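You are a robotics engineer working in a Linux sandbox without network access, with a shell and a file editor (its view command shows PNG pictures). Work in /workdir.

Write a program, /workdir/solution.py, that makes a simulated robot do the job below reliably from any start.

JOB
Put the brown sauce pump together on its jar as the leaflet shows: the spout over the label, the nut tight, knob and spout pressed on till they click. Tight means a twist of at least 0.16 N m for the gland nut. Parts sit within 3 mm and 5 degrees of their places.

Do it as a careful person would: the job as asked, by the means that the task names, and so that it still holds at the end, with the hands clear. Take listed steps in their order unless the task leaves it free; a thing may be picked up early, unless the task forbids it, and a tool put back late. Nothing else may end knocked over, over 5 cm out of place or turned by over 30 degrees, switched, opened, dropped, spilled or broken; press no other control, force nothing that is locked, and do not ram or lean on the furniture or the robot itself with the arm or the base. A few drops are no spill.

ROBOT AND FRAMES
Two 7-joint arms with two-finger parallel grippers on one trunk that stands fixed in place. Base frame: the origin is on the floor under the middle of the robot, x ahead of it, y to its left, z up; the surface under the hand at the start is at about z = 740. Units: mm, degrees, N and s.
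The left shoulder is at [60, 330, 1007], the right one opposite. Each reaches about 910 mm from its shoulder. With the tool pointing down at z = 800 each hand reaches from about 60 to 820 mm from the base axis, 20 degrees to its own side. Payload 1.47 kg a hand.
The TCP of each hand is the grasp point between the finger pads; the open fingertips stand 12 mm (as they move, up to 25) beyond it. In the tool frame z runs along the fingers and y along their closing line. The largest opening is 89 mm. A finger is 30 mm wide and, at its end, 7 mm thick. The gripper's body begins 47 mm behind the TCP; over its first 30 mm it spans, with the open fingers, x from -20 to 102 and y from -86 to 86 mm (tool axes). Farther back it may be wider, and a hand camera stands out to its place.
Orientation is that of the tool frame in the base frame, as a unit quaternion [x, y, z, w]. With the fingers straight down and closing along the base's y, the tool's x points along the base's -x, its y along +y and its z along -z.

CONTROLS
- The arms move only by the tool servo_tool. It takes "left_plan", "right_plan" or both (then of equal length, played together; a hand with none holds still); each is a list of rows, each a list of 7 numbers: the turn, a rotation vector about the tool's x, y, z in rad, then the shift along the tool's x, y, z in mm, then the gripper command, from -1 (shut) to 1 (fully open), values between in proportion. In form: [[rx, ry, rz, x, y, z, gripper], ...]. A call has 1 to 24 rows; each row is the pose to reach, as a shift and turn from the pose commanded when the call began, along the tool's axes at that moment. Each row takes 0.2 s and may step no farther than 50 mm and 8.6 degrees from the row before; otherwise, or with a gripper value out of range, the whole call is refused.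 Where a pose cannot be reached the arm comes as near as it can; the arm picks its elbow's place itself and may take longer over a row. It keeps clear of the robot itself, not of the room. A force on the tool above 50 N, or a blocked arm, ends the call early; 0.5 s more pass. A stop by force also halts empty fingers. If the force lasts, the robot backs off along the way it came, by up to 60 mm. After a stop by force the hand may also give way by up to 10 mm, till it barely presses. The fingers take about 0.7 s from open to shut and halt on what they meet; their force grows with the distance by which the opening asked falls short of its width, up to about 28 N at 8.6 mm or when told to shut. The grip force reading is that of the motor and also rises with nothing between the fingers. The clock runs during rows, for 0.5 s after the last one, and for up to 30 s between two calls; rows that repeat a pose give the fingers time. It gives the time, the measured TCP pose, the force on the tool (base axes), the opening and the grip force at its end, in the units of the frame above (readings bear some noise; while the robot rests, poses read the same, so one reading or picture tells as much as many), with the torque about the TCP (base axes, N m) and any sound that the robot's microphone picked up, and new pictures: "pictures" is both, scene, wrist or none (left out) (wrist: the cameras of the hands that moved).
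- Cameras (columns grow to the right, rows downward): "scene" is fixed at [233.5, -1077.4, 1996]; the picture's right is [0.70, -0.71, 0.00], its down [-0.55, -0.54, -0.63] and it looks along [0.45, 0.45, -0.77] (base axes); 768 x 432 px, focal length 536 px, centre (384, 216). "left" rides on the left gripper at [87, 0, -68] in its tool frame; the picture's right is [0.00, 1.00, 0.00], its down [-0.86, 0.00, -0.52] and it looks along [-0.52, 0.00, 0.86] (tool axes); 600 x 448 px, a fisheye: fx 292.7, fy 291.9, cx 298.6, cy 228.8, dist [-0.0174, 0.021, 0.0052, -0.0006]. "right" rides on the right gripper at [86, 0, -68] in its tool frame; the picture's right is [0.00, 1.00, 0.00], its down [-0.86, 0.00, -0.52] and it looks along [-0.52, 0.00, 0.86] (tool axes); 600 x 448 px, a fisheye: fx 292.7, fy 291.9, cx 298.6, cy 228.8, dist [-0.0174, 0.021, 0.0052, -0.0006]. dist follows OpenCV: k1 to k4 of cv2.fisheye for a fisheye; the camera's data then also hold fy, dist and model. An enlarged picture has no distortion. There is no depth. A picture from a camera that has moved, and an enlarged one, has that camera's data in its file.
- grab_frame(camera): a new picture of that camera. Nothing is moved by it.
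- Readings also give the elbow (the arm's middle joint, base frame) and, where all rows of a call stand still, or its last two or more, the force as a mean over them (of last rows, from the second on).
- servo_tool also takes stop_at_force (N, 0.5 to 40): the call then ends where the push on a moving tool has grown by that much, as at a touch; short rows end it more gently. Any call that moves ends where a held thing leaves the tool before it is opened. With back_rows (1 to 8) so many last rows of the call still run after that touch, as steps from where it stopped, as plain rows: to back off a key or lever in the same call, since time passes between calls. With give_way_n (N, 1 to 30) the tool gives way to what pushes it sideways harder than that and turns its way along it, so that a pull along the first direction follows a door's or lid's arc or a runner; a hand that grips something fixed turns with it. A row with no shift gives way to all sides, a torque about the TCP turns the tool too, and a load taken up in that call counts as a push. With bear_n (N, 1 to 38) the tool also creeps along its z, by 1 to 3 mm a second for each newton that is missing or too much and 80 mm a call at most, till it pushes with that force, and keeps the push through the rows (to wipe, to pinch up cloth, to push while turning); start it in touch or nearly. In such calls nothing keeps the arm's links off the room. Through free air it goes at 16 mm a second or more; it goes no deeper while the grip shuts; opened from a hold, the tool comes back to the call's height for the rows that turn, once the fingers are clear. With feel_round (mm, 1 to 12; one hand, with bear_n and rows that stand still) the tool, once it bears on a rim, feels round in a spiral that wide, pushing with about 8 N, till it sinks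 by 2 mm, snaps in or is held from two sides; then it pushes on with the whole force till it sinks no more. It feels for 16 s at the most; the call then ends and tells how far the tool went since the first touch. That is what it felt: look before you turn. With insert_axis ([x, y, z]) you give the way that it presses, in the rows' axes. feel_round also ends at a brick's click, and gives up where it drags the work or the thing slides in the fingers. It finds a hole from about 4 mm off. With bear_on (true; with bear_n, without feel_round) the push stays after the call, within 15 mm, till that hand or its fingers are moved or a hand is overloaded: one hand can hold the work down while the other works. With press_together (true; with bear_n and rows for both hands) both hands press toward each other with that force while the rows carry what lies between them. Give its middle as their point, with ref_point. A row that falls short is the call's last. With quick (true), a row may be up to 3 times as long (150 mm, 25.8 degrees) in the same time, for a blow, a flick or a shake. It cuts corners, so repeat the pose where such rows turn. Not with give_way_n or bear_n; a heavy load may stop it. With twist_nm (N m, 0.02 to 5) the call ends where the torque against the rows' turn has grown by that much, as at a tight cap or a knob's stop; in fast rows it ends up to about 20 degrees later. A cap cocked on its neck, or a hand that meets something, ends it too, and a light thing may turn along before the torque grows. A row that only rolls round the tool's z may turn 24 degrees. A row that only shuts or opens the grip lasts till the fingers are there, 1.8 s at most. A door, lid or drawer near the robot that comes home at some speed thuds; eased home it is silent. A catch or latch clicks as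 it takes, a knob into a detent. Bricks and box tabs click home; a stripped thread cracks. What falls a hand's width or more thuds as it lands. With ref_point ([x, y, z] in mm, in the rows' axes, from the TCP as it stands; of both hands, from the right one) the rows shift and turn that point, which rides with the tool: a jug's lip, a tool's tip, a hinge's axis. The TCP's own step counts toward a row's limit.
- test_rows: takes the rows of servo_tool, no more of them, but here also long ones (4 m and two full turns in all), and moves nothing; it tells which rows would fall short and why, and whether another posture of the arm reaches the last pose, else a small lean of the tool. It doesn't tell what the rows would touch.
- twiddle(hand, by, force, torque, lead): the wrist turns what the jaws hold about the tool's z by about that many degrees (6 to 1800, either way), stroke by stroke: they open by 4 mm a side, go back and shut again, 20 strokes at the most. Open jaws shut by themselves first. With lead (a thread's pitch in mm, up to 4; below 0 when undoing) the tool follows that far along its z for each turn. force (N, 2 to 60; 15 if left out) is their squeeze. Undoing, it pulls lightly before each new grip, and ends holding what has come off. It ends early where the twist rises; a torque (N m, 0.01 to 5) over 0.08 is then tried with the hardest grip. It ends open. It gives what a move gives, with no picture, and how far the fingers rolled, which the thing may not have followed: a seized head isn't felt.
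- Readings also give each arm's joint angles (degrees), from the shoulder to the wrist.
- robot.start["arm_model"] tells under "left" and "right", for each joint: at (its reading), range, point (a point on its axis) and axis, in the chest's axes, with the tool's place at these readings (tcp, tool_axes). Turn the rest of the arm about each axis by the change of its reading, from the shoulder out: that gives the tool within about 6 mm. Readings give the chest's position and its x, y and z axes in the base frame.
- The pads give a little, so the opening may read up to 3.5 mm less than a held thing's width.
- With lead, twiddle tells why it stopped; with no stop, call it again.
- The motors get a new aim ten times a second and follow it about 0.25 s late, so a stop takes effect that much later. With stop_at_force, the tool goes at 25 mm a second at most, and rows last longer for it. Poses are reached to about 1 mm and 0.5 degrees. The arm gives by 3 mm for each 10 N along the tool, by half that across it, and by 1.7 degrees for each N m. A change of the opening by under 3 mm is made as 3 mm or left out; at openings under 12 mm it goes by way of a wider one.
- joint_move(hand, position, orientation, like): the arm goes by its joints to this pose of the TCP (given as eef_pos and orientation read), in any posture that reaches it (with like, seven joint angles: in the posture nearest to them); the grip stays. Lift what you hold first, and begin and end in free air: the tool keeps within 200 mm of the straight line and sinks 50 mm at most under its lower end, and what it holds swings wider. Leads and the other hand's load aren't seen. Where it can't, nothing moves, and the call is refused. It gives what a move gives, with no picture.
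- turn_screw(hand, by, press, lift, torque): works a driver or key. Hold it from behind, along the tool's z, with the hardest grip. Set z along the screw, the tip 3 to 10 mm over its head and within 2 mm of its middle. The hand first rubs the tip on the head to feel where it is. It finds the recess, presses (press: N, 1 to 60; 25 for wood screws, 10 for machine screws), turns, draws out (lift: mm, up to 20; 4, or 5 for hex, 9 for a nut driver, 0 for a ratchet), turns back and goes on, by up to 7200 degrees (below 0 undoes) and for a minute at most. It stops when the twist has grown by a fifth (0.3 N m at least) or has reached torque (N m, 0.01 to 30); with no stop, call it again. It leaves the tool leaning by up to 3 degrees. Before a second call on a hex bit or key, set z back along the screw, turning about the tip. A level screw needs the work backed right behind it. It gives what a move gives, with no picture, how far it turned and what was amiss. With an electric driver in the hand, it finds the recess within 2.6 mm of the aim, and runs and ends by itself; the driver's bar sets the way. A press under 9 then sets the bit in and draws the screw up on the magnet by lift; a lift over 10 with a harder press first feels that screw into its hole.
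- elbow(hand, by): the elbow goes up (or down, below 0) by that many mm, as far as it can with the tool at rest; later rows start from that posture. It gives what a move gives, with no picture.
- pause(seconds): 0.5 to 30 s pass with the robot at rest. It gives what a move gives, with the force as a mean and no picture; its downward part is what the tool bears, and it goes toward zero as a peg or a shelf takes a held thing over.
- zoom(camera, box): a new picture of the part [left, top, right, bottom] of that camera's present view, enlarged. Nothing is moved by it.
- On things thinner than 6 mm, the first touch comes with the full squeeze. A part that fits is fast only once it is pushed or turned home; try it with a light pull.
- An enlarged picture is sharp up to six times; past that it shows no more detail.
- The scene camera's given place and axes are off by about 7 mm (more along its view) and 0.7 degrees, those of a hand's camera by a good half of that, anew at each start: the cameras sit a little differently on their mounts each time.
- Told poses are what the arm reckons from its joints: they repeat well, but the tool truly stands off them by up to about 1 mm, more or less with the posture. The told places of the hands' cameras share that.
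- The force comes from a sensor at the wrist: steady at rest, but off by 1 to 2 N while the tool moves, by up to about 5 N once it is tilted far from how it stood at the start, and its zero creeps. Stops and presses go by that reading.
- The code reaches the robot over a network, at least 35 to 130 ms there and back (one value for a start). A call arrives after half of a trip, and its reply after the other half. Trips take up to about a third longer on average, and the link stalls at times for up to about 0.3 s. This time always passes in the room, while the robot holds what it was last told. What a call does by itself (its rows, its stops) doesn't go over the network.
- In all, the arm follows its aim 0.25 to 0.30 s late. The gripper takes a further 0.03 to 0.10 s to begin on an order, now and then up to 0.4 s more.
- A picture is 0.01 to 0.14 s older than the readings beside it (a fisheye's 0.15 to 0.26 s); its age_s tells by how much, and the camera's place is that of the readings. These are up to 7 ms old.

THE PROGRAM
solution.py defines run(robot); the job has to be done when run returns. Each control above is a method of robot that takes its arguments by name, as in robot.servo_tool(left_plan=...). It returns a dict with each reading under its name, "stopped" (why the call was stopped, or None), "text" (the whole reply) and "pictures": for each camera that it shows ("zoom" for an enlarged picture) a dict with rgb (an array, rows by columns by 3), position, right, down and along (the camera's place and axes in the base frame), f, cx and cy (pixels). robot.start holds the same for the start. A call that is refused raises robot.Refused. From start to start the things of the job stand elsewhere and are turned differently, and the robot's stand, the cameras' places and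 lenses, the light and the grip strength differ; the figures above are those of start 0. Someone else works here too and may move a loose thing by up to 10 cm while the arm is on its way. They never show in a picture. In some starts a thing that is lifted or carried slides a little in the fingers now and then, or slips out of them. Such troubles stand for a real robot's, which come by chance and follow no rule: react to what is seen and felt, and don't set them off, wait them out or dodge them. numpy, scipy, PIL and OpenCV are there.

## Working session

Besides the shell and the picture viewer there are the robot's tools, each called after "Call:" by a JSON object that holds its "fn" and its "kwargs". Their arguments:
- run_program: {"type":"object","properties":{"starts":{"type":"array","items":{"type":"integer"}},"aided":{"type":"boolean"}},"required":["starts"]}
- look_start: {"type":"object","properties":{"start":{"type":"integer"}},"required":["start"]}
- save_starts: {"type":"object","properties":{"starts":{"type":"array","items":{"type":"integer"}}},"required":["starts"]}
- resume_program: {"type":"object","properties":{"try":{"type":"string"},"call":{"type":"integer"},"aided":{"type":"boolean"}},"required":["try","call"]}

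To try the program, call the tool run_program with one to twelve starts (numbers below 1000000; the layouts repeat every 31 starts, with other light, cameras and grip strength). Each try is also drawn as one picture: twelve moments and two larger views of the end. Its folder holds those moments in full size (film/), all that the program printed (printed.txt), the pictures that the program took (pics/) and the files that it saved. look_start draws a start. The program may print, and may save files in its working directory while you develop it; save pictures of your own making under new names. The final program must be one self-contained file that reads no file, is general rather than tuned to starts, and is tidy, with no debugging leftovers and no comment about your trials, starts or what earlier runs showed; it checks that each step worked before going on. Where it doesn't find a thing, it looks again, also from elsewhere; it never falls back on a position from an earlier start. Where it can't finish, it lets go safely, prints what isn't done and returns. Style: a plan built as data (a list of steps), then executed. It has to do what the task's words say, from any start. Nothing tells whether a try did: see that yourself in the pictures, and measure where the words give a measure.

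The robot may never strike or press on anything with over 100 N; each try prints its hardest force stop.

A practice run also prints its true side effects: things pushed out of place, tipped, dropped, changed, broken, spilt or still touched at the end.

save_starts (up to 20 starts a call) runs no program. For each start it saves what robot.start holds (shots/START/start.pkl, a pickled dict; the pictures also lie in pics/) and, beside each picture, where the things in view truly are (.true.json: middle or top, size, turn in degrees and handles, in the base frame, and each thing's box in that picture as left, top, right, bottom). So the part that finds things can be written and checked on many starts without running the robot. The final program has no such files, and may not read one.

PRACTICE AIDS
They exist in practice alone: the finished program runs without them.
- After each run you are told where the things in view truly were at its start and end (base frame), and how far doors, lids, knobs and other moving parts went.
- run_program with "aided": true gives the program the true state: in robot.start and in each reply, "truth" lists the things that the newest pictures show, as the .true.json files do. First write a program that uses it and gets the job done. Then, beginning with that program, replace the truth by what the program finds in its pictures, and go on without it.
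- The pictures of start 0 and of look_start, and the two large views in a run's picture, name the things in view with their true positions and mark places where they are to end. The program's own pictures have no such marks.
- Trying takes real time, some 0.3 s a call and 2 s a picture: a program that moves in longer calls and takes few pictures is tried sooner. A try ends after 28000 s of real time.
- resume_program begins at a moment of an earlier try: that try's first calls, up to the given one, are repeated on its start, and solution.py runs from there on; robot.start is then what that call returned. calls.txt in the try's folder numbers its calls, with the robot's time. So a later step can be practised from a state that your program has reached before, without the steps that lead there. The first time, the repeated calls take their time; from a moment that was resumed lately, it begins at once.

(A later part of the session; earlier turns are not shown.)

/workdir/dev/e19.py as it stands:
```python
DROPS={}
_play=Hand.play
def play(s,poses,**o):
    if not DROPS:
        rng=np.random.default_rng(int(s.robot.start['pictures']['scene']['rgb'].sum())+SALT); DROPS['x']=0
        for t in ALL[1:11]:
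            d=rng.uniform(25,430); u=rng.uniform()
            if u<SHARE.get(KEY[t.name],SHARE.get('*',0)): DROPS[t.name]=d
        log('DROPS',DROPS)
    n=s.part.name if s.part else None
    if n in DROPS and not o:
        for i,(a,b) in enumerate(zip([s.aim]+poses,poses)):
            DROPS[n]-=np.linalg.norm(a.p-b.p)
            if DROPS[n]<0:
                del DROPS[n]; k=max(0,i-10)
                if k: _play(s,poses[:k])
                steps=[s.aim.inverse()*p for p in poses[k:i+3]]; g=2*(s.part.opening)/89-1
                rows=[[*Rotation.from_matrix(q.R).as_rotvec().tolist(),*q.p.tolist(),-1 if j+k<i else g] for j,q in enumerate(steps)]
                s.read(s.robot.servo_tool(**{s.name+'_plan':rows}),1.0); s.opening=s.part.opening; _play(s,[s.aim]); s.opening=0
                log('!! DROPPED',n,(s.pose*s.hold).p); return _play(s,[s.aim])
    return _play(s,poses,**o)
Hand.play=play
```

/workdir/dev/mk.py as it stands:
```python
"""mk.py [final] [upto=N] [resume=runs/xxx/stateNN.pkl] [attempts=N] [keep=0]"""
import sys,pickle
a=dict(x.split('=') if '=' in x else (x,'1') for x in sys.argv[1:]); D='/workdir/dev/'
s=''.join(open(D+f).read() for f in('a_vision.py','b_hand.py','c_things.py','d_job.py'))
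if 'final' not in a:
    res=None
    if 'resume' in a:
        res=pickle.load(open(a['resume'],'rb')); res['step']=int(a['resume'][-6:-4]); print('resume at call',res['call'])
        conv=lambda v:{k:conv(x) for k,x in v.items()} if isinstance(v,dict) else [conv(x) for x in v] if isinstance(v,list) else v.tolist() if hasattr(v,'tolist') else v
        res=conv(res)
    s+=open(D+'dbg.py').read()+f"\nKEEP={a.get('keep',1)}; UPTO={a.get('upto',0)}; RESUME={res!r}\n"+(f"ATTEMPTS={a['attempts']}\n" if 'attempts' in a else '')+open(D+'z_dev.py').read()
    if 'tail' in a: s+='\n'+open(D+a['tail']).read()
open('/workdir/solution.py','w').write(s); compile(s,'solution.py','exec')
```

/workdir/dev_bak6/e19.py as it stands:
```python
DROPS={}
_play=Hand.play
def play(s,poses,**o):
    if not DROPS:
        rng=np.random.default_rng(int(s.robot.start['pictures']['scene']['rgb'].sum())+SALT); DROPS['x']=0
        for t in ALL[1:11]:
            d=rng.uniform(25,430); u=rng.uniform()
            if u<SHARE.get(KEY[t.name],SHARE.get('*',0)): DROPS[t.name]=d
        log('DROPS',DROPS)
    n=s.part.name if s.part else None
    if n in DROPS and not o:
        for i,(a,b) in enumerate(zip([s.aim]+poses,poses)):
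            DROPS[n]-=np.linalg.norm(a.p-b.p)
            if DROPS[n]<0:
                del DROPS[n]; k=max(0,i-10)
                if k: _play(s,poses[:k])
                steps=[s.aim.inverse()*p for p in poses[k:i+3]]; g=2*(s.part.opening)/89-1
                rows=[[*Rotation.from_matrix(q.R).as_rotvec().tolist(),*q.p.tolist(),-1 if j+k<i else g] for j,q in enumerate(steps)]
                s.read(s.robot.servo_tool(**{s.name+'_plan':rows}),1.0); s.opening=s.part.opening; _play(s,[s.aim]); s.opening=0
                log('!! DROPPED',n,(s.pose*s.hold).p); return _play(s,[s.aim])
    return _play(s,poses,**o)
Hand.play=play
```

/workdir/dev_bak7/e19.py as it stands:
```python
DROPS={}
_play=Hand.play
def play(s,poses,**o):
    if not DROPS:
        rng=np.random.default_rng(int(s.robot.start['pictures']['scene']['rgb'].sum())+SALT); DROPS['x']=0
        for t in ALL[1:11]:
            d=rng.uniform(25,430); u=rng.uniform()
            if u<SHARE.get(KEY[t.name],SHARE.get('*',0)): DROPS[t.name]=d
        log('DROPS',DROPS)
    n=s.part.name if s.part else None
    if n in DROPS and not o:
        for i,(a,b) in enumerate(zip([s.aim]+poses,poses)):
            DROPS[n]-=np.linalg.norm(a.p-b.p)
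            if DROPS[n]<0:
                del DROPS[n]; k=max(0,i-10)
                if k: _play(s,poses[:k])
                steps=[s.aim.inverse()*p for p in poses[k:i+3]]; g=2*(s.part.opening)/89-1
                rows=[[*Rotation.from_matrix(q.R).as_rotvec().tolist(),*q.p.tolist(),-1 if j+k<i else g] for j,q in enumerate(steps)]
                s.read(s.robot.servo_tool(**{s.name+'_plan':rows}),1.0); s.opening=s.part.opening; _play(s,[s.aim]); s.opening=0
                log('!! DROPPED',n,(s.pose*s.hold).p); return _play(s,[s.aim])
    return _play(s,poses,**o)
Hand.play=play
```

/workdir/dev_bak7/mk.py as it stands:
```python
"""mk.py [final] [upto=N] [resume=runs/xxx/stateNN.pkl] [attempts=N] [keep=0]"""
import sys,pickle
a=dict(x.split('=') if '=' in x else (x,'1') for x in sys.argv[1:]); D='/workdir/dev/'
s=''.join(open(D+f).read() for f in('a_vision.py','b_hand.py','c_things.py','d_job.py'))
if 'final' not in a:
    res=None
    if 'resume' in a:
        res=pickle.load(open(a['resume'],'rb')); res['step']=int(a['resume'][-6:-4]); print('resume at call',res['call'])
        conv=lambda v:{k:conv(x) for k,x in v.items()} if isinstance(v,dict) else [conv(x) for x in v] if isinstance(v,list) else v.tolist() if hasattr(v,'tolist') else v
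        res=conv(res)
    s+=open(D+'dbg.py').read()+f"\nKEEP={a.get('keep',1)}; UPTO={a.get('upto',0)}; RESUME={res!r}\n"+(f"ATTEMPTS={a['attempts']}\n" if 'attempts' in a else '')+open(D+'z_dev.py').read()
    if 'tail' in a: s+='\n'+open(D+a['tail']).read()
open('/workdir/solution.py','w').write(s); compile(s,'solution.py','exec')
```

```bash
cd /workdir && cp -r dev dev_bak8 && python3 dev/sm.py 061 | grep -v "lies_in_barrel\|obstructed" | cut -c1-175; grep -h "see_built lid\|recognise lid\|sweep lid" <(for s in 129 131 134; do awk '/== press the spout in/{f=1} f' runs/061_start$s/log.txt | tail -22; done) | cut -c1-170
```

```text
##### 061_start129
[199 #129] lay the lid on the jar | held v15 0.85 tilt 4
[339 #231] drop the ball in the barrel | held v27 0.66 tilt 3
[379 #260] !! DROPPED spring [ 553.4 -153.9 851.3]
[435 #295]    examine v37 spring at [ 556. -103. 749.] -> OK [ 555.2 -100.8 748.8] tilt 90 sup 0.45 n 583 TRUE [556.0, -103.0, 749.0] tilt 90 5s
[435 #295]    side_grip right yaw -268 hold [11. 0. 19.2] lean -21 -> 69
[464 #301]    shove spring -> [624.5 -60.8 748.8] balked 0
[507 #329]    examine v43 spring at [622. -88. 749.] -> OK [621.5 -89.7 748.8] tilt 90 sup 0.43 n 581 TRUE [621.0, -90.0, 749.0] tilt 90 5s
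[507 #329]    side_grip right yaw -277 hold [11. 0. 19.] lean -14 -> 76
[602 #375]    examine v48 spring at [ 371. -108. 779.] -> OK [ 370.3 -109.6 769.5] tilt 0 sup 0.80 n 628 TRUE [370.0, -110.0, 770.0] tilt 180 12s
[633 #384] put the spring in the barrel | held v49 0.81 tilt 180
[649 #401] put the spring in the barrel | held v52 0.90 tilt 179
[659 #412] put the spring in the barrel | held v53 0.89 tilt 179
[818 #527] !! DROPPED gland nut [515.6 -77. 911.7]
[868 #557]    examine v73 gland nut at [541. -66. 765.] -> OK [540.4 -64.5 764.8] tilt 90 sup 0.72 n 930 TRUE [540.0, -65.0, 765.0] tilt 90 12s
[868 #557]    side_grip right yaw -116 hold [-0. -0. 13.2] lean -21 -> 69
[904 #563]    shove gland nut -> [ 471.1 -104.5 764.8] balked 0
[948 #589]    examine v78 gland nut at [ 467. -102. 765.] -> OK [ 468.4 -102.1 763.6] tilt 90 sup 0.74 n 1075 TRUE [468.0, -102.0, 764.0] tilt 90 12s
[948 #589]    side_grip right yaw -132 hold [-0. -0. 13.2] lean -21 -> 69
[1038 #628]    examine v82 gland nut at [ 371. -118. 760.] -> OK [ 370.4 -118.8 760. ] tilt 0 sup 0.91 n 1193 TRUE [370.0, -119.0, 760.0] tilt 0 24s
[1230 #691] !! DROPPED knob [ 551.5 -273.5 828. ]
[1281 #721]    examine v95 knob at [ 460. -349. 754.] -> OK [ 459.8 -352.9 753.8] tilt 180 sup 0.83 n 890 TRUE [460.0, -353.0, 754.0] tilt 180 11s
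[1281 #721]    side_grip right yaw -150 hold [-7. 0. 19.7] lean -7 -> 75
[1310 #726]    shove knob -> [ 459.8 -432.9 753.8] balked 0
[1365 #755]    examine v100 knob at [ 460. -435. 754.] -> OK [ 461.9 -437.5 753.8] tilt 180 sup 0.89 n 891 TRUE [462.0, -438.0, 754.0] tilt 180 11s
[1365 #755]    side_grip right yaw -240 hold [-7. -0. 19.7] lean -7 -> 75
[1466 #798]    examine v104 knob at [ 370. -118. 761.] -> OK [ 372.6 -118.8 759.4] tilt 98 sup 0.82 n 491 TRUE [373.0, -119.0, 759.0] tilt 99 17s
[1466 #798]    side_grip right yaw -270 hold [ 0. -0. 14.6] lean 0 -> 0
[1565 #841]    examine v108 knob at [ 344. -161. 759.] -> OK [ 343.7 -162.2 759.3] tilt 97 sup 0.79 n 562 TRUE [344.0, -163.0, 759.0] tilt 99 18s
[1565 #841]    side_grip right yaw -31 hold [ 0. -0. 14.6] lean -28 -> 69
[1665 #883]    examine v112 knob at [ 370. -117. 754.] -> OK [ 370.4 -116.3 753.8] tilt 0 sup 0.96 n 348 TRUE [370.0, -116.0, 754.0] tilt 0 17s
[1753 #930] !! DROPPED spout [ 759.8 -208.5 781. ]
[1802 #958]    examine v121 spout at [ 729. -211. 784.] -> OK [ 727.3 -211.4 783.7] tilt 13 sup 0.85 n 724 TRUE [726.0, -212.0, 784.0] tilt 13 29s
[1906 #1007] END
   touches lid:1 spring:3 guide:2 nut:1 knob:3 spout:1
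##### 061_start130
[324 #222] drop the ball in the barrel | held v26 0.44 tilt 6
[710 #473] !! DROPPED spout [566.4 -12.3 824.5]
[777 #506]    examine v66 spout at [535. -3. 748.] -> OK [532.4 -1.4 759.8] tilt 98 sup 0.78 n 962 TRUE [531.0, -2.0, 760.0] tilt 98 30s
[777 #506]    side_grip left yaw 147 hold [11. 0. 20.4] lean 0 -> 0
[822 #510] !! SETBACK the hand met something above the spout
[869 #538]    examine v70 spout at [532. -2. 760.] -> OK [532.4 -1.1 759.8] tilt 98 sup 0.73 n 962 TRUE [531.0, -2.0, 760.0] tilt 98 47s
[869 #538]    side_grip left yaw 147 hold [11. 0. 21.9] lean -28 -> -28
[908 #540] press the spout in | .  {} p [533.4, 35.8, 989.8] F [0.3, -0.9, -0.6]  w 28.5 | ['left hand out of reach, approached as far as the arm can: row 22 (row 22: the arm 
[908 #540] !! SETBACK the left arm does not reach that far
[961 #569]    examine v74 spout at [533. -1. 760.] -> OK [532.3 -1.2 759.8] tilt 98 sup 0.75 n 959 TRUE [531.0, -2.0, 760.0] tilt 98 46s
[961 #569]    side_grip right yaw -213 hold [11. 0. 21.9] lean -28 -> -28
[1086 #616]    examine v78 spout at [ 452. -367. 760.] -> OK [ 448.5 -368.9 748.4] tilt 96 sup 0.64 n 963 TRUE [447.0, -369.0, 748.0] tilt 96 30s
[1086 #616]    side_grip right yaw -34 hold [11. -0. 20.4] lean -21 -> 75
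[1201 #667] END
   touches spring:2 spout:2
##### 061_start131
[303 #191] !! DROPPED barrel [505. 452.5 798.3]
[353 #221]    examine v25 barrel at [393. 452. 756.] -> OK [404.8 462.4 756. ] tilt 86 sup 0.75 n 1373 TRUE [405.0, 462.0, 756.0] tilt 87 6s
[353 #221]    side_grip left yaw 190 hold [-0. -0. 15.4] lean 7 -> 7
[376 #226]    shove barrel -> [384.1 385.2 756. ] balked 0
[422 #253]    examine v30 barrel at [436. 356. 756.] -> none [418.7 376.3 757.4] tilt 86 sup 0.17 n 1374 TRUE [418.0, 408.0, 755.0] tilt 87 6s
[442 #265]    examine v31 barrel at [414. 469. 756.] -> none [417.8 476.6 737.8] tilt 89 sup 0.21 n 1381 TRUE [418.0, 408.0, 755.0] tilt 87 12s
[479 #280]    examine v33 barrel at [474. 379. 756.] -> none [479.1 386. 759.9] tilt 76 sup 0.16 n 1235 TRUE [418.0, 408.0, 755.0] tilt 87 6s
[509 #295]    examine v35 barrel at [422. 403. 756.] -> OK [418. 408.6 755.8] tilt 87 sup 0.76 n 1363 TRUE [418.0, 408.0, 755.0] tilt 87 6s
[509 #295]    side_grip left yaw 31 hold [ 0. -0. 15.4] lean -14 -> 73
[589 #332]    examine v39 barrel at [340. 205. 797.] -> OK [340.7 202.5 797.5] tilt 0 sup 0.79 n 1304 TRUE [340.0, 202.0, 797.0] tilt 0 17s
[616 #337] hang the barrel in the seal | .  {} p [340.2, 202.9, 900.0] F [-0.1, 0.2, 0.5]  w 0.0 | stopped in row 4 (left hand): the held thing left the tool; the commanded po
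[661 #365]    examine v43 barrel at [341. 203. 798.] -> OK [339. 204.1 797.5] tilt 0 sup 0.79 n 1314 TRUE [339.0, 204.0, 797.0] tilt 0 18s
[746 #407] drop the ball in the barrel | held v49 0.68 tilt 5
[937 #554] set the nut on the neck | .  {} p [603.1, -47.7, 868.7] F [0.2, -0.3, 0.3]  w 0.0 | stopped in row 4 (right hand): the held thing left the tool; the commanded pose 
[979 #580]    examine v73 gland nut at [602. -48. 780.] -> OK [603.3 -48. 780. ] tilt 0 sup 0.87 n 1180 TRUE [603.0, -48.0, 780.0] tilt 0 24s
[1214 #678] press the spout in | .  {} p [708.3, -45.7, 858.6] F [0.3, -0.3, 0.1]  w 0.0 | stopped in row 4 (right hand): the held thing left the tool; the commanded pose is n
[1308 #717]    examine v90 spout at [696. -63. 768.] -> OK [695.7 -62.6 768.4] tilt 96 sup 0.70 n 990 TRUE [695.0, -62.0, 768.0] tilt 96 31s
[1308 #717]    examine v91 spout at [692. -44. 784.] -> OK [695.5 -62.8 768.4] tilt 97 sup 0.68 n 986 TRUE [695.0, -62.0, 768.0] tilt 96 61s
[1308 #717]    side_grip right yaw -138 hold [ 0. -0. 19.3] lean 0 -> 0
[1357 #729] !! DROPPED spout [692.5 12.5 799.2]
[1417 #759]    examine v96 spout at [668. 1. 768.] -> OK [666.7 3.2 768.4] tilt 96 sup 0.69 n 996 TRUE [666.0, 4.0, 768.0] tilt 96 29s
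[1417 #759]    side_grip left yaw 37 hold [11. -0. 20.4] lean -21 -> 75
[1552 #837] END
   touches spout:3
##### 061_start132
[236 #168] !! SETBACK the seal does not sit in its place
[279 #196]    examine v21 seal at [416. 35. 857.] -> OK [416.1 33.8 857.3] tilt 25 sup 0.96 n 754 TRUE [417.0, 35.0, 858.0] tilt 23 19s
[346 #229]    examine v25 seal at [416. 35. 857.] -> OK [416.7 35. 857.3] tilt 25 sup 0.97 n 757 TRUE [417.0, 36.0, 858.0] tilt 23 19s
[416 #263]    examine v29 seal at [417. 35. 857.] -> OK [417.2 36.5 856.2] tilt 16 sup 0.97 n 768 TRUE [417.0, 37.0, 857.0] tilt 16 19s
[484 #295]    examine v33 seal at [418. 37. 856.] -> OK [418.5 38.4 851.5] tilt 0 sup 1.00 n 741 TRUE [419.0, 39.0, 852.0] tilt 0 19s
[569 #337] drop the ball in the barrel | held v40 0.74 tilt 3
[686 #427] !! DROPPED plunger [418.4 38.7 917.1]
[726 #454]    examine v55 plunger at [418. 39. 874.] -> none [416.5 29.8 827.6] tilt 93 sup 0.60 n 83 TRUE [561.0, 24.0, 747.0] tilt 93 22s
[771 #469]    examine v57 plunger at [515. 32. 790.] -> none [519.1 28. 785.6] tilt 3 sup 0.27 n 839 TRUE [561.0, 24.0, 747.0] tilt 93 5s
[833 #494]    examine v61 plunger at [561. 24. 748.] -> OK [561.6 21.8 747.5] tilt 93 sup 0.75 n 784 TRUE [561.0, 24.0, 747.0] tilt 93 5s
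[833 #494]    side_grip right yaw -198 hold [ 0. 0. 19.6] lean 0 -> 0
[865 #502]    shove plunger -> [561.6 21.8 747.5] balked 1
[899 #525]    examine v65 plunger at [562. 23. 748.] -> none [560.5 35.7 742.6] tilt 98 sup 0.15 n 755 TRUE [560.0, 81.0, 747.0] tilt 93 6s
[934 #541]    examine v67 plunger at [560. 81. 748.] -> OK [561.5 80.9 747.3] tilt 93 sup 0.65 n 754 TRUE [560.0, 81.0, 747.0] tilt 93 6s
[934 #541]    side_grip left yaw 166 hold [ 0. 0. 19.8] lean 0 -> 0
[1014 #582]    examine v71 plunger at [339. 224. 747.] -> OK [346.2 225.3 747.1] tilt 92 sup 0.54 n 787 TRUE [346.0, 224.0, 747.0] tilt 93 14s
[1014 #582]    side_grip left yaw 88 hold [ 0. 0. 20.] lean 0 -> 0
[1088 #619]    examine v75 plunger at [346. 223. 747.] -> OK [345.2 221.8 747.3] tilt 92 sup 0.66 n 786 TRUE [344.0, 221.0, 747.0] tilt 93 14s
[1088 #619]    side_grip left yaw 30 hold [11. 0. 20.9] lean -21 -> 71
[1180 #661]    examine v79 plunger at [340. 166. 789.] -> OK [340.1 167.2 789.5] tilt 0 sup 0.88 n 833 TRUE [340.0, 167.0, 789.0] tilt 0 12s
[1450 #801] tighten the nut | WORLD lid [396.0, 39.0] z[827.0, 855.0] yaw -89.0 tilt 0 -> [395.0, 36.0] z[827.0, 855.0] yaw -89.0 tilt 0
[1531 #863] !! DROPPED spout [611.7 -91.8 798.9]
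[1595 #896]    examine v108 spout at [578. -96. 768.] -> OK [579.6 -98.2 767.8] tilt 96 sup 0.78 n 943 TRUE [580.0, -97.0, 768.0] tilt 96 29s
[1595 #896]    side_grip right yaw -34 hold [11. -0. 21.7] lean -21 -> 75
[1654 #906] press the spout in | held v109 0.41 tilt 8
[1694 #929] END
   touches seal:2 spring:2 plunger:4
##### 061_start134
[433 #281] !! DROPPED plunger [564.6 -79.4 855.8]
[483 #311]    examine v40 plunger at [583. -93. 810.] -> OK [583.4 -94.1 809.5] tilt 0 sup 0.83 n 837 TRUE [583.0, -94.0, 809.0] tilt 0 6s
[816 #496] !! DROPPED spout [ 784.6 -123.1 781.7]
[917 #536]    examine v68 spout at [740. -96. 768.] -> OK [740.3 -96. 768.4] tilt 96 sup 0.62 n 951 TRUE [740.0, -96.0, 768.0] tilt 96 31s
[917 #536]    examine v69 spout at [ 754. -117. 784.] -> OK [740.4 -96.1 768.6] tilt 97 sup 0.71 n 935 TRUE [740.0, -96.0, 768.0] tilt 96 62s
[917 #536]    side_grip left yaw 122 hold [-7. -0. 22.7] lean 28 -> 28
[1030 #573]    examine v73 spout at [ 391. -180. 749.] -> OK [ 390.8 -180.9 748.4] tilt 96 sup 0.71 n 996 TRUE [390.0, -181.0, 748.0] tilt 96 31s
[1030 #573]    side_grip right yaw -2 hold [11. 0. 20.4] lean -21 -> 75
[1147 #612] END
   touches lid:1 spout:2
##### 061_start136
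[392 #256] !! DROPPED spring [504.3 -68.6 854. ]
[440 #289]    examine v36 spring at [521. -83. 790.] -> OK [519.5 -81.8 789.5] tilt 0 sup 0.79 n 628 TRUE [519.0, -82.0, 790.0] tilt 0 5s
[778 #494] !! DROPPED knob [427.9 -22.6 929.2]
[826 #524]    examine v67 knob at [368. -70. 754.] -> OK [366.9 -70.9 753.8] tilt 0 sup 0.97 n 348 TRUE [367.0, -70.0, 754.0] tilt 0 11s
[928 #579] !! DROPPED spout [526.5 -19.1 845.3]
[992 #610]    examine v77 spout at [382. -92. 748.] -> OK [380.8 -94.1 748.4] tilt 96 sup 0.76 n 996 TRUE [382.0, -94.0, 748.0] tilt 96 16s
[992 #610]    side_grip left yaw 40 hold [11. -0. 20.6] lean -28 -> -28
[1108 #656]    examine v81 spout at [330. 220. 748.] -> OK [330.1 218.8 748.3] tilt 96 sup 0.75 n 944 TRUE [329.0, 219.0, 748.0] tilt 96 31s
[1108 #656]    side_grip left yaw 32 hold [11. 0. 20.5] lean -21 -> 75
[1197 #690] END
   touches guide:2 spout:1
[1861 #970]    v123 recognise lid sup 0.75 n 271 p [396.4  36.4 828. ] yaw -89.5 d [ 0.5 -0.4  0.1] [ 0.   0.  -0.3] TRUE [396.0, 36.0] z[827.0, 855.0] yaw -90.0 tilt 0
[1861 #970]    v123 recognise lid sup 0.75 n 271 p [396.4  36.4 828. ] yaw -89.5 d [-1.  -4.9  0.1] [ 0.   0.  -6.3] TRUE [396.0, 36.0] z[827.0, 855.0] yaw -90.0 tilt 0
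[1862 #972]    v124 see_built lid sup 0.83 n 147 p [396.4  36.5 828. ] yaw -89.5 d [0.1 0.1 0. ] [0. 0. 0.] TRUE [396.0, 36.0] z[827.0, 855.0] yaw -90.0 tilt 0
[1489 #778]    v98 recognise lid sup 0.60 n 205 p [374.7  47.2 827.3] yaw -89.0 d [ 0.1  0.  -0.2] [0. 0. 0.] TRUE [376.0, 46.0] z[827.0, 855.0] yaw -89.0 tilt 0
[1489 #778]    v98 recognise lid sup 0.29 n 218 p [374.1  53.8 827.2] yaw -79.9 d [-0.4  0.6 -0.3] [0.  0.  1.1] TRUE [376.0, 46.0] z[827.0, 855.0] yaw -89.0 tilt 0
[1490 #780]    v99 see_built lid sup 0.81 n 102 p [375.1  47.  827.3] yaw -89.0 d [ 0.4 -0.2  0. ] [0. 0. 0.] TRUE [376.0, 46.0] z[827.0, 855.0] yaw -89.0 tilt 0
[1103 #586]    v75 recognise lid sup 0.58 n 208 p [395.   34.2 827.6] yaw -89.3 d [-0.2  1.  -0.5] [ 0.   0.  -0.1] TRUE [396.0, 36.0] z[827.0, 855.0] yaw -89.0 tilt 0
[1103 #586]    v75 recognise lid sup 0.34 n 175 p [394.3  30.4 828.8] yaw -92.2 d [0.6 1.7 0.7] [0. 0. 3.] TRUE [396.0, 36.0] z[827.0, 855.0] yaw -89.0 tilt 0
[1104 #588]    v76 see_built lid sup 0.76 n 102 p [395.2  34.3 827.6] yaw -89.3 d [0.2 0.1 0. ] [0. 0. 0.] TRUE [396.0, 36.0] z[827.0, 855.0] yaw -89.0 tilt 0
```

```bash
cd /workdir && python3 dev/mk.py keep=0 attempts=6 tail=e19.py && printf "\nSALT=11; SEARCHES=1; SHARE={'*':.25,'spout':.4,'lid':.3}\n" >> solution.py
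```

```text
(no output)
```

Call:
{"fn": "run_program", "kwargs": {"starts": [137,138,139,140,141,142,143,155,156,157,158,159], "aided": true}}

```text
start 137: the program ran to its end; ended at 1006 s after 601 calls; force stops 0; side effects: none; picture: runs/062_start137/film.png
truly, at the start (base frame, mm): brown sauce jar middle [588.0, 58.0, 787.0], turned -77.0 degrees; sauce pump lid middle [652.0, 337.0, 774.0], turned -90.0 degrees; barrel seal middle [483.0, -132.0, 765.0], turned -82.0 degrees; pump barrel middle [450.0, 416.0, 797.0], turned -85.0 degrees; valve ball middle [517.0, 308.0, 774.0], turned -90.0 degrees; pump spring middle [599.0, -243.0, 790.0], turned -82.0 degrees; pump plunger middle [689.0, -230.0, 795.0], turned -82.0 degrees; rod guide middle [493.0, -202.0, 768.0], turned -82.0 degrees; gland nut middle [560.0, -142.0, 780.0], turned -82.0 degrees; plunger knob middle [507.0, -268.0, 774.0], turned -82.0 degrees; pump spout middle [648.0, -125.0, 784.0], turned -82.0 degrees; blue peg board middle [592.0, -188.0, 761.0], turned -82.0 degrees
truly, at the end (base frame, mm): brown sauce jar middle [395.0, 35.0, 787.0], turned -89.0 degrees; sauce pump lid middle [396.0, 35.0, 841.0], turned -90.0 degrees; pump barrel middle [418.0, 36.0, 815.0], turned 82.0 degrees; valve ball middle [418.0, 36.0, 770.0], turned -112.0 degrees; pump plunger middle [418.0, 36.0, 873.0], turned -93.0 degrees; rod guide middle [418.0, 36.0, 874.0], turned -88.0 degrees; gland nut middle [418.0, 35.0, 867.0], turned -77.0 degrees; plunger knob middle [418.0, 36.0, 925.0], turned -82.0 degrees; pump spout middle [324.0, 34.0, 878.0], turned -89.0 degrees; blue drying board middle [607.0, 358.0, 754.0], turned -90.0 degrees; blue peg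 board middle [592.0, -188.0, 761.0], turned -82.0 degrees
lay the lid on the jar: the lid has slipped out of the fingers
hang the barrel in the seal: the barrel has slipped out of the fingers
The pump is put together.

start 138: the program ran to its end; ended at 3104 s after 1371 calls; force stops 0; side effects: none; picture: runs/062_start138/film.png
truly, at the start (base frame, mm): brown sauce jar middle [606.0, 210.0, 787.0], turned -149.0 degrees; sauce pump lid middle [655.0, 430.0, 774.0], turned -90.0 degrees; barrel seal middle [487.0, 50.0, 765.0], turned -107.0 degrees; pump barrel middle [396.0, 417.0, 797.0], turned 114.0 degrees; valve ball middle [520.0, 400.0, 774.0], turned -90.0 degrees; pump spring middle [547.0, -99.0, 790.0], turned -107.0 degrees; pump plunger middle [633.0, -125.0, 795.0], turned -107.0 degrees; rod guide middle [467.0, -17.0, 768.0], turned -107.0 degrees; gland nut middle [553.0, 9.0, 780.0], turned -107.0 degrees; plunger knob middle [452.0, -83.0, 774.0], turned -107.0 degrees; pump spout middle [639.0, -12.0, 784.0], turned -107.0 degrees; blue drying board middle [610.0, 450.0, 754.0], turned -90.0 degrees; blue peg board middle [563.0, -46.0, 761.0], turned -107.0 degrees
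truly, at the end (base frame, mm): brown sauce jar middle [371.0, 153.0, 787.0], turned -93.0 degrees; sauce pump lid middle [371.0, 152.0, 841.0], turned -94.0 degrees; barrel seal middle [426.0, 81.0, 751.0], turned -47.0 degrees; pump barrel middle [396.0, 417.0, 797.0], turned 114.0 degrees; valve ball middle [520.0, 400.0, 774.0], turned -90.0 degrees; pump spring middle [547.0, -100.0, 790.0], turned -107.0 degrees; pump plunger middle [633.0, -126.0, 795.0], turned -107.0 degrees; rod guide middle [467.0, -18.0, 768.0], turned -107.0 degrees; gland nut middle [553.0, 8.0, 780.0], turned -107.0 degrees; plunger knob middle [452.0, -85.0, 774.0], turned -107.0 degrees; pump spout middle [640.0, -12.0, 784.0], turned -106.0 degrees; blue drying board middle [610.0, 450.0, 754.0], turned -90.0 degrees
lay the lid on the jar: the lid has slipped out of the fingers
put the seal in the neck: the seal has slipped out of the fingers
put the seal in the neck: the seal does not stay on its feet
put the seal in the neck: the seal does not stay on its feet
put the seal in the neck: the seal does not stay on its feet
put the seal in the neck: the seal does not stay on its feet
put the seal in the neck: the seal does not stay on its feet
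Not done: put the seal in the neck; hang the barrel in the seal; drop the ball in the barrel; put the spring in the barrel; stand the plunger on the spring; slide the guide down the rod; set the nut on the neck; tighten the nut; press the knob on; press the spout in; take the hands away

start 139: the program ran to its end; ended at 1446 s after 801 calls; force stops 0; side effects: none; picture: runs/062_start139/film.png
truly, at the start (base frame, mm): brown sauce jar middle [678.0, 33.0, 787.0], turned 9.0 degrees; sauce pump lid middle [720.0, 316.0, 774.0], turned -75.0 degrees; barrel seal middle [591.0, -148.0, 765.0], turned -91.0 degrees; pump barrel middle [540.0, 416.0, 797.0], turned 77.0 degrees; valve ball middle [598.0, 252.0, 774.0], turned -75.0 degrees; pump spring middle [688.0, -275.0, 790.0], turned -91.0 degrees; pump plunger middle [778.0, -277.0, 795.0], turned -91.0 degrees; rod guide middle [589.0, -218.0, 768.0], turned -91.0 degrees; gland nut middle [665.0, -170.0, 780.0], turned -91.0 degrees; plunger knob middle [592.0, -286.0, 774.0], turned -91.0 degrees; pump spout middle [754.0, -167.0, 784.0], turned -91.0 degrees; blue peg board middle [689.0, -220.0, 761.0], turned -91.0 degrees; blue drying board middle [672.0, 323.0, 754.0], turned -75.0 degrees
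truly, at the end (base frame, mm): brown sauce jar middle [394.0, 35.0, 787.0], turned -89.0 degrees; sauce pump lid middle [393.0, 36.0, 841.0], turned -89.0 degrees; barrel seal middle [390.0, 129.0, 757.0], turned -81.0 degrees; pump barrel middle [406.0, 148.0, 755.0], turned 9.0 degrees; pump plunger middle [396.0, 232.0, 752.0], turned 180.0 degrees; gland nut middle [665.0, -170.0, 780.0], turned -91.0 degrees; plunger knob middle [592.0, -286.0, 774.0], turned -91.0 degrees; pump spout middle [754.0, -167.0, 784.0], turned -91.0 degrees; blue drying board middle [672.0, 323.0, 754.0], turned -75.0 degrees
lay the lid on the jar: the lid has slipped out of the fingers
drop the ball in the barrel: the ball has slipped out of the fingers
stand the plunger on the spring: the plunger has slipped out of the fingers
slide the guide down the rod: the rod guide has slipped out of the fingers
slide the guide down the rod: the rod guide has slipped out of the fingers
slide the guide down the rod: the rod guide does not sit in its place
slide the guide down the rod: the rod guide is not to be seen
Not done: slide the guide down the rod; set the nut on the neck; tighten the nut; press the knob on; press the spout in; take the hands away

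start 140: the program ran to its end; ended at 5101 s after 1900 calls; force stops 0; side effects: none; picture: runs/062_start140/film.png
truly, at the start (base frame, mm): brown sauce jar middle [596.0, 142.0, 787.0], turned 10.0 degrees; sauce pump lid middle [655.0, 380.0, 774.0], turned -90.0 degrees; barrel seal middle [476.0, -30.0, 765.0], turned -88.0 degrees; pump barrel middle [381.0, 375.0, 797.0], turned -153.0 degrees; valve ball middle [520.0, 350.0, 774.0], turned -90.0 degrees; pump spring middle [580.0, -151.0, 790.0], turned -88.0 degrees; pump plunger middle [670.0, -148.0, 795.0], turned -88.0 degrees; rod guide middle [478.0, -100.0, 768.0], turned -88.0 degrees; gland nut middle [551.0, -47.0, 780.0], turned -88.0 degrees; plunger knob middle [485.0, -168.0, 774.0], turned -88.0 degrees; pump spout middle [640.0, -39.0, 784.0], turned -88.0 degrees; blue peg board middle [578.0, -96.0, 761.0], turned -88.0 degrees
truly, at the end (base frame, mm): brown sauce jar middle [384.0, 106.0, 787.0], turned -90.0 degrees; sauce pump lid middle [383.0, 107.0, 841.0], turned -90.0 degrees; pump plunger middle [404.0, 108.0, 873.0], turned -89.0 degrees; gland nut middle [405.0, 108.0, 867.0], turned -89.0 degrees; plunger knob middle [404.0, 108.0, 925.0], turned -132.0 degrees; pump spout middle [410.0, -25.0, 748.0], turned -168.0 degrees; blue drying board middle [610.0, 400.0, 754.0], turned -90.0 degrees; blue peg board middle [571.0, -127.0, 761.0], turned -78.0 degrees
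put the seal in the neck: the seal has slipped out of the fingers
press the knob on: the knob has slipped out of the fingers
press the knob on: the knob has slipped out of the fingers
press the spout in: the spout has slipped out of the fingers
press the spout in: the spout does not stay on its feet
press the spout in: the spout does not stay on its feet
press the spout in: the spout does not stay on its feet
press the spout in: the spout does not stay on its feet
press the spout in: the hand met something above the spout
Not done: press the spout in; take the hands away

start 141: the program ran to its end; ended at 1137 s after 687 calls; force stops 0; side effects: none; picture: runs/062_start141/film.png
truly, at the start (base frame, mm): brown sauce jar middle [610.0, 170.0, 787.0], turned -144.0 degrees; sauce pump lid middle [705.0, 380.0, 774.0], turned -90.0 degrees; barrel seal middle [560.0, -52.0, 765.0], turned -91.0 degrees; pump barrel middle [386.0, 379.0, 797.0], turned 121.0 degrees; valve ball middle [570.0, 350.0, 774.0], turned -90.0 degrees; pump spring middle [659.0, -178.0, 790.0], turned -91.0 degrees; pump plunger middle [749.0, -179.0, 795.0], turned -91.0 degrees; rod guide middle [559.0, -122.0, 768.0], turned -91.0 degrees; gland nut middle [635.0, -72.0, 780.0], turned -91.0 degrees; plunger knob middle [563.0, -190.0, 774.0], turned -91.0 degrees; pump spout middle [723.0, -68.0, 784.0], turned -91.0 degrees; blue peg board middle [659.0, -123.0, 761.0], turned -91.0 degrees
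truly, at the end (base frame, mm): brown sauce jar middle [392.0, 32.0, 787.0], turned -90.0 degrees; sauce pump lid middle [392.0, 33.0, 841.0], turned -90.0 degrees; pump plunger middle [415.0, 34.0, 873.0], turned -90.0 degrees; rod guide middle [415.0, 34.0, 874.0], turned -88.0 degrees; gland nut middle [414.0, 33.0, 867.0], turned -99.0 degrees; plunger knob middle [415.0, 34.0, 925.0], turned -90.0 degrees; pump spout middle [320.0, 33.0, 878.0], turned -90.0 degrees; blue drying board middle [660.0, 400.0, 754.0], turned -90.0 degrees
hang the barrel in the seal: the barrel has slipped out of the fingers
drop the ball in the barrel: the ball has slipped out of the fingers
drop the ball in the barrel: the hand met something above the ball
set the nut on the neck: the gland nut has slipped out of the fingers
press the spout in: the spout has slipped out of the fingers
The pump is put together.

start 142: the program ran to its end; ended at 1444 s after 853 calls; force stops 0; side effects: none; picture: runs/062_start142/film.png
truly, at the start (base frame, mm): brown sauce jar middle [627.0, 107.0, 787.0], turned -127.0 degrees; sauce pump lid middle [655.0, 330.0, 774.0], turned -90.0 degrees; barrel seal middle [474.0, -70.0, 765.0], turned -88.0 degrees; pump barrel middle [379.0, 320.0, 797.0], turned 43.0 degrees; valve ball middle [520.0, 300.0, 774.0], turned -90.0 degrees; pump spring middle [579.0, -191.0, 790.0], turned -88.0 degrees; pump plunger middle [669.0, -187.0, 795.0], turned -88.0 degrees; rod guide middle [477.0, -140.0, 768.0], turned -88.0 degrees; gland nut middle [550.0, -87.0, 780.0], turned -88.0 degrees; plunger knob middle [485.0, -208.0, 774.0], turned -88.0 degrees; pump spout middle [638.0, -78.0, 784.0], turned -88.0 degrees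; blue peg board middle [577.0, -136.0, 761.0], turned -88.0 degrees
truly, at the end (base frame, mm): brown sauce jar middle [374.0, 55.0, 787.0], turned -90.0 degrees; sauce pump lid middle [374.0, 55.0, 841.0], turned -90.0 degrees; pump plunger middle [396.0, 56.0, 873.0], turned -107.0 degrees; rod guide middle [396.0, 56.0, 874.0], turned -51.0 degrees; gland nut middle [396.0, 56.0, 867.0], turned -91.0 degrees; plunger knob middle [396.0, 56.0, 925.0], turned 35.0 degrees; pump spout middle [303.0, 55.0, 878.0], turned -90.0 degrees; blue drying board middle [610.0, 350.0, 754.0], turned -90.0 degrees; blue peg board middle [577.0, -136.0, 761.0], turned -88.0 degrees
true the right camera: the rod guide is no longer in its place
hang the barrel in the seal: the barrel has slipped out of the fingers
stand the plunger on the spring: the plunger has slipped out of the fingers
press the knob on: the knob has slipped out of the fingers
press the knob on: the knob has slipped out of the fingers
press the spout in: the spout has slipped out of the fingers
The pump is put together.

start 143: the program ran to its end; ended at 1380 s after 754 calls; force stops 0; side effects: none; picture: runs/062_start143/film.png
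truly, at the start (base frame, mm): brown sauce jar middle [644.0, 70.0, 787.0], turned -62.0 degrees; sauce pump lid middle [755.0, 280.0, 774.0], turned -90.0 degrees; barrel seal middle [569.0, -145.0, 765.0], turned -86.0 degrees; pump barrel middle [529.0, 262.0, 797.0], turned -119.0 degrees; valve ball middle [620.0, 250.0, 774.0], turned -90.0 degrees; pump spring middle [678.0, -262.0, 790.0], turned -86.0 degrees; pump plunger middle [768.0, -255.0, 795.0], turned -86.0 degrees; rod guide middle [574.0, -214.0, 768.0], turned -86.0 degrees; gland nut middle [645.0, -159.0, 780.0], turned -86.0 degrees; plunger knob middle [584.0, -282.0, 774.0], turned -86.0 degrees; pump spout middle [733.0, -147.0, 784.0], turned -86.0 degrees; blue peg board middle [674.0, -207.0, 761.0], turned -86.0 degrees; blue drying board middle [710.0, 300.0, 754.0], turned -90.0 degrees
truly, at the end (base frame, mm): brown sauce jar middle [396.0, 36.0, 787.0], turned -89.0 degrees; sauce pump lid middle [395.0, 37.0, 841.0], turned -88.0 degrees; pump plunger middle [418.0, 38.0, 873.0], turned -85.0 degrees; rod guide middle [418.0, 38.0, 874.0], turned 94.0 degrees; gland nut middle [417.0, 38.0, 867.0], turned -42.0 degrees; plunger knob middle [418.0, 38.0, 925.0], turned -86.0 degrees; pump spout middle [324.0, 35.0, 878.0], turned -88.0 degrees
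hang the barrel in the seal: the barrel has slipped out of the fingers
drop the ball in the barrel: the ball has slipped out of the fingers
slide the guide down the rod: the rod guide has slipped out of the fingers
set the nut on the neck: the fingers missed the gland nut
press the spout in: the spout has slipped out of the fingers
press the spout in: the spout does not sit in its place
The pump is put together.

start 155: the program ran to its end; ended at 426 s after 267 calls; force stops 0; side effects: none; picture: runs/062_start155/film.png
truly, at the start (base frame, mm): brown sauce jar middle [571.0, 136.0, 787.0], turned 135.0 degrees; sauce pump lid middle [647.0, 371.0, 774.0], turned -92.0 degrees; barrel seal middle [467.0, -86.0, 765.0], turned -76.0 degrees; pump barrel middle [448.0, 404.0, 797.0], turned 165.0 degrees; valve ball middle [511.0, 345.0, 774.0], turned -92.0 degrees; pump spring middle [594.0, -183.0, 790.0], turned -76.0 degrees; pump plunger middle [682.0, -162.0, 795.0], turned -76.0 degrees; rod guide middle [484.0, -154.0, 768.0], turned -76.0 degrees; gland nut middle [545.0, -87.0, 780.0], turned -76.0 degrees; plunger knob middle [505.0, -219.0, 774.0], turned -76.0 degrees; pump spout middle [630.0, -61.0, 784.0], turned -76.0 degrees; blue peg board middle [581.0, -130.0, 761.0], turned -76.0 degrees
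truly, at the end (base frame, mm): brown sauce jar middle [396.0, 55.0, 787.0], turned -90.0 degrees; sauce pump lid middle [395.0, 55.0, 841.0], turned -91.0 degrees; barrel seal middle [467.0, -86.0, 765.0], turned -76.0 degrees; pump barrel middle [448.0, 404.0, 797.0], turned 165.0 degrees; valve ball middle [511.0, 345.0, 774.0], turned -78.0 degrees; pump spring middle [594.0, -183.0, 790.0], turned -76.0 degrees; pump plunger middle [682.0, -162.0, 795.0], turned -76.0 degrees; rod guide middle [484.0, -154.0, 768.0], turned -76.0 degrees; gland nut middle [545.0, -87.0, 780.0], turned -76.0 degrees; plunger knob middle [505.0, -219.0, 774.0], turned -76.0 degrees; pump spout middle [630.0, -61.0, 784.0], turned -76.0 degrees; blue drying board middle [602.0, 392.0, 754.0], turned -92.0 degrees
lay the lid on the jar: the lid has slipped out of the fingers
put the seal in the neck: the seal is not to be seen
Not done: put the seal in the neck; hang the barrel in the seal; drop the ball in the barrel; put the spring in the barrel; stand the plunger on the spring; slide the guide down the rod; set the nut on the neck; tighten the nut; press the knob on; press the spout in; take the hands away

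start 156: the program ran to its end; ended at 1080 s after 621 calls; force stops 0; side effects: none; picture: runs/062_start156/film.png
truly, at the start (base frame, mm): brown sauce jar middle [544.0, 160.0, 787.0], turned 84.0 degrees; sauce pump lid middle [609.0, 362.0, 774.0], turned -114.0 degrees; barrel seal middle [487.0, -17.0, 765.0], turned -81.0 degrees; pump barrel middle [442.0, 483.0, 797.0], turned 52.0 degrees; valve ball middle [473.0, 389.0, 774.0], turned -114.0 degrees; pump spring middle [605.0, -124.0, 790.0], turned -81.0 degrees; pump plunger middle [694.0, -110.0, 795.0], turned -81.0 degrees; rod guide middle [498.0, -86.0, 768.0], turned -81.0 degrees; gland nut middle [564.0, -24.0, 780.0], turned -81.0 degrees; plunger knob middle [514.0, -152.0, 774.0], turned -81.0 degrees; pump spout middle [651.0, -5.0, 784.0], turned -81.0 degrees; blue drying board middle [576.0, 399.0, 754.0], turned -114.0 degrees; blue peg board middle [597.0, -70.0, 761.0], turned -81.0 degrees
truly, at the end (base frame, mm): brown sauce jar middle [385.0, 115.0, 787.0], turned -90.0 degrees; sauce pump lid middle [385.0, 116.0, 841.0], turned -90.0 degrees; pump plunger middle [407.0, 117.0, 873.0], turned -81.0 degrees; rod guide middle [407.0, 117.0, 874.0], turned -86.0 degrees; gland nut middle [407.0, 116.0, 867.0], turned -77.0 degrees; plunger knob middle [407.0, 117.0, 925.0], turned -81.0 degrees; pump spout middle [313.0, 116.0, 878.0], turned -90.0 degrees; blue drying board middle [576.0, 399.0, 754.0], turned -114.0 degrees
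drop the ball in the barrel: the ball has slipped out of the fingers
press the spout in: the spout has slipped out of the fingers
The pump is put together.

start 157: the program ran to its end; ended at 804 s after 455 calls; force stops 0; side effects: none; picture: runs/062_start157/film.png
truly, at the start (base frame, mm): brown sauce jar middle [648.0, 131.0, 787.0], turned 171.0 degrees; sauce pump lid middle [674.0, 333.0, 774.0], turned -91.0 degrees; barrel seal middle [521.0, -121.0, 765.0], turned -87.0 degrees; pump barrel middle [502.0, 480.0, 797.0], turned 62.0 degrees; valve ball middle [538.0, 306.0, 774.0], turned -91.0 degrees; pump spring middle [628.0, -241.0, 790.0], turned -87.0 degrees; pump plunger middle [718.0, -236.0, 795.0], turned -87.0 degrees; rod guide middle [525.0, -191.0, 768.0], turned -87.0 degrees; gland nut middle [597.0, -137.0, 780.0], turned -87.0 degrees; plunger knob middle [534.0, -259.0, 774.0], turned -87.0 degrees; pump spout middle [685.0, -127.0, 784.0], turned -87.0 degrees; blue peg board middle [625.0, -186.0, 761.0], turned -87.0 degrees
truly, at the end (base frame, mm): brown sauce jar middle [396.0, 36.0, 787.0], turned -89.0 degrees; sauce pump lid middle [396.0, 37.0, 841.0], turned -89.0 degrees; barrel seal middle [474.0, -109.0, 756.0], turned -105.0 degrees; pump barrel middle [502.0, 480.0, 797.0], turned 62.0 degrees; valve ball middle [538.0, 306.0, 774.0], turned -91.0 degrees; pump spring middle [629.0, -241.0, 790.0], turned -87.0 degrees; pump plunger middle [719.0, -236.0, 795.0], turned -87.0 degrees; rod guide middle [570.0, -219.0, 768.0], turned -88.0 degrees; gland nut middle [598.0, -138.0, 780.0], turned -87.0 degrees; plunger knob middle [535.0, -259.0, 774.0], turned -87.0 degrees;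 pump spout middle [687.0, -128.0, 784.0], turned -87.0 degrees; blue drying board middle [629.0, 354.0, 754.0], turned -91.0 degrees; blue peg board middle [626.0, -186.0, 761.0], turned -87.0 degrees
true the right camera: the rod guide is no longer in its place
lay the lid on the jar: the lid has slipped out of the fingers
put the seal in the neck: the seal has slipped out of the fingers
put the seal in the neck: the fingers missed the seal
put the seal in the neck: the fingers missed the seal
put the seal in the neck: the fingers missed the seal
put the seal in the neck: the seal is not to be seen
Not done: put the seal in the neck; hang the barrel in the seal; drop the ball in the barrel; put the spring in the barrel; stand the plunger on the spring; slide the guide down the rod; set the nut on the neck; tighten the nut; press the knob on; press the spout in; take the hands away

start 158: the program ran to its end; ended at 1175 s after 743 calls; force stops 0; side effects: none; picture: runs/062_start158/film.png
truly, at the start (base frame, mm): brown sauce jar middle [671.0, 82.0, 787.0], turned -102.0 degrees; sauce pump lid middle [705.0, 330.0, 774.0], turned -90.0 degrees; barrel seal middle [516.0, -92.0, 765.0], turned -93.0 degrees; pump barrel middle [467.0, 352.0, 797.0], turned -116.0 degrees; valve ball middle [570.0, 300.0, 774.0], turned -90.0 degrees; pump spring middle [610.0, -221.0, 790.0], turned -93.0 degrees; pump plunger middle [700.0, -225.0, 795.0], turned -93.0 degrees; rod guide middle [513.0, -162.0, 768.0], turned -93.0 degrees; gland nut middle [590.0, -115.0, 780.0], turned -93.0 degrees; plunger knob middle [515.0, -230.0, 774.0], turned -93.0 degrees; pump spout middle [679.0, -114.0, 784.0], turned -93.0 degrees; blue peg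 board middle [613.0, -166.0, 761.0], turned -93.0 degrees; blue drying board middle [660.0, 350.0, 754.0], turned -90.0 degrees
truly, at the end (base frame, mm): brown sauce jar middle [394.0, 35.0, 787.0], turned -92.0 degrees; sauce pump lid middle [395.0, 37.0, 841.0], turned -92.0 degrees; pump spring middle [416.0, 36.0, 794.0], turned 104.0 degrees; pump plunger middle [416.0, 36.0, 873.0], turned -93.0 degrees; rod guide middle [416.0, 36.0, 874.0], turned -86.0 degrees; gland nut middle [417.0, 36.0, 867.0], turned -89.0 degrees; plunger knob middle [416.0, 36.0, 925.0], turned -93.0 degrees; pump spout middle [323.0, 38.0, 878.0], turned -91.0 degrees; blue drying board middle [660.0, 350.0, 754.0], turned -90.0 degrees; blue peg board middle [613.0, -166.0, 761.0], turned -93.0 degrees
hang the barrel in the seal: the barrel has slipped out of the fingers
put the spring in the barrel: the spring has slipped out of the fingers
The pump is put together.

start 159: the program ran to its end; ended at 1303 s after 772 calls; force stops 0; side effects: none; picture: runs/062_start159/film.png
truly, at the start (base frame, mm): brown sauce jar middle [682.0, -28.0, 787.0], turned 95.0 degrees; sauce pump lid middle [705.0, 230.0, 774.0], turned -90.0 degrees; barrel seal middle [520.0, -154.0, 765.0], turned -88.0 degrees; pump barrel middle [376.0, 303.0, 797.0], turned 0.0 degrees; valve ball middle [570.0, 200.0, 774.0], turned -90.0 degrees; pump spring middle [625.0, -275.0, 790.0], turned -88.0 degrees; pump plunger middle [715.0, -271.0, 795.0], turned -88.0 degrees; rod guide middle [523.0, -224.0, 768.0], turned -88.0 degrees; gland nut middle [596.0, -171.0, 780.0], turned -88.0 degrees; plunger knob middle [531.0, -291.0, 774.0], turned -88.0 degrees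; pump spout middle [684.0, -162.0, 784.0], turned -88.0 degrees; blue peg board middle [623.0, -220.0, 761.0], turned -88.0 degrees
truly, at the end (base frame, mm): brown sauce jar middle [395.0, 36.0, 787.0], turned -93.0 degrees; sauce pump lid middle [397.0, 38.0, 841.0], turned -93.0 degrees; pump plunger middle [419.0, 37.0, 873.0], turned -92.0 degrees; rod guide middle [419.0, 37.0, 874.0], turned -101.0 degrees; gland nut middle [419.0, 37.0, 867.0], turned -89.0 degrees; plunger knob middle [419.0, 37.0, 925.0], turned -84.0 degrees; pump spout middle [325.0, 42.0, 878.0], turned -93.0 degrees; blue peg board middle [623.0, -220.0, 761.0], turned -88.0 degrees; blue drying board middle [660.0, 250.0, 754.0], turned -90.0 degrees
lay the lid on the jar: the lid has slipped out of the fingers
stand the plunger on the spring: the plunger has slipped out of the fingers
stand the plunger on the spring: the plunger has slipped out of the fingers
press the spout in: the spout has slipped out of the fingers
The pump is put together.
```

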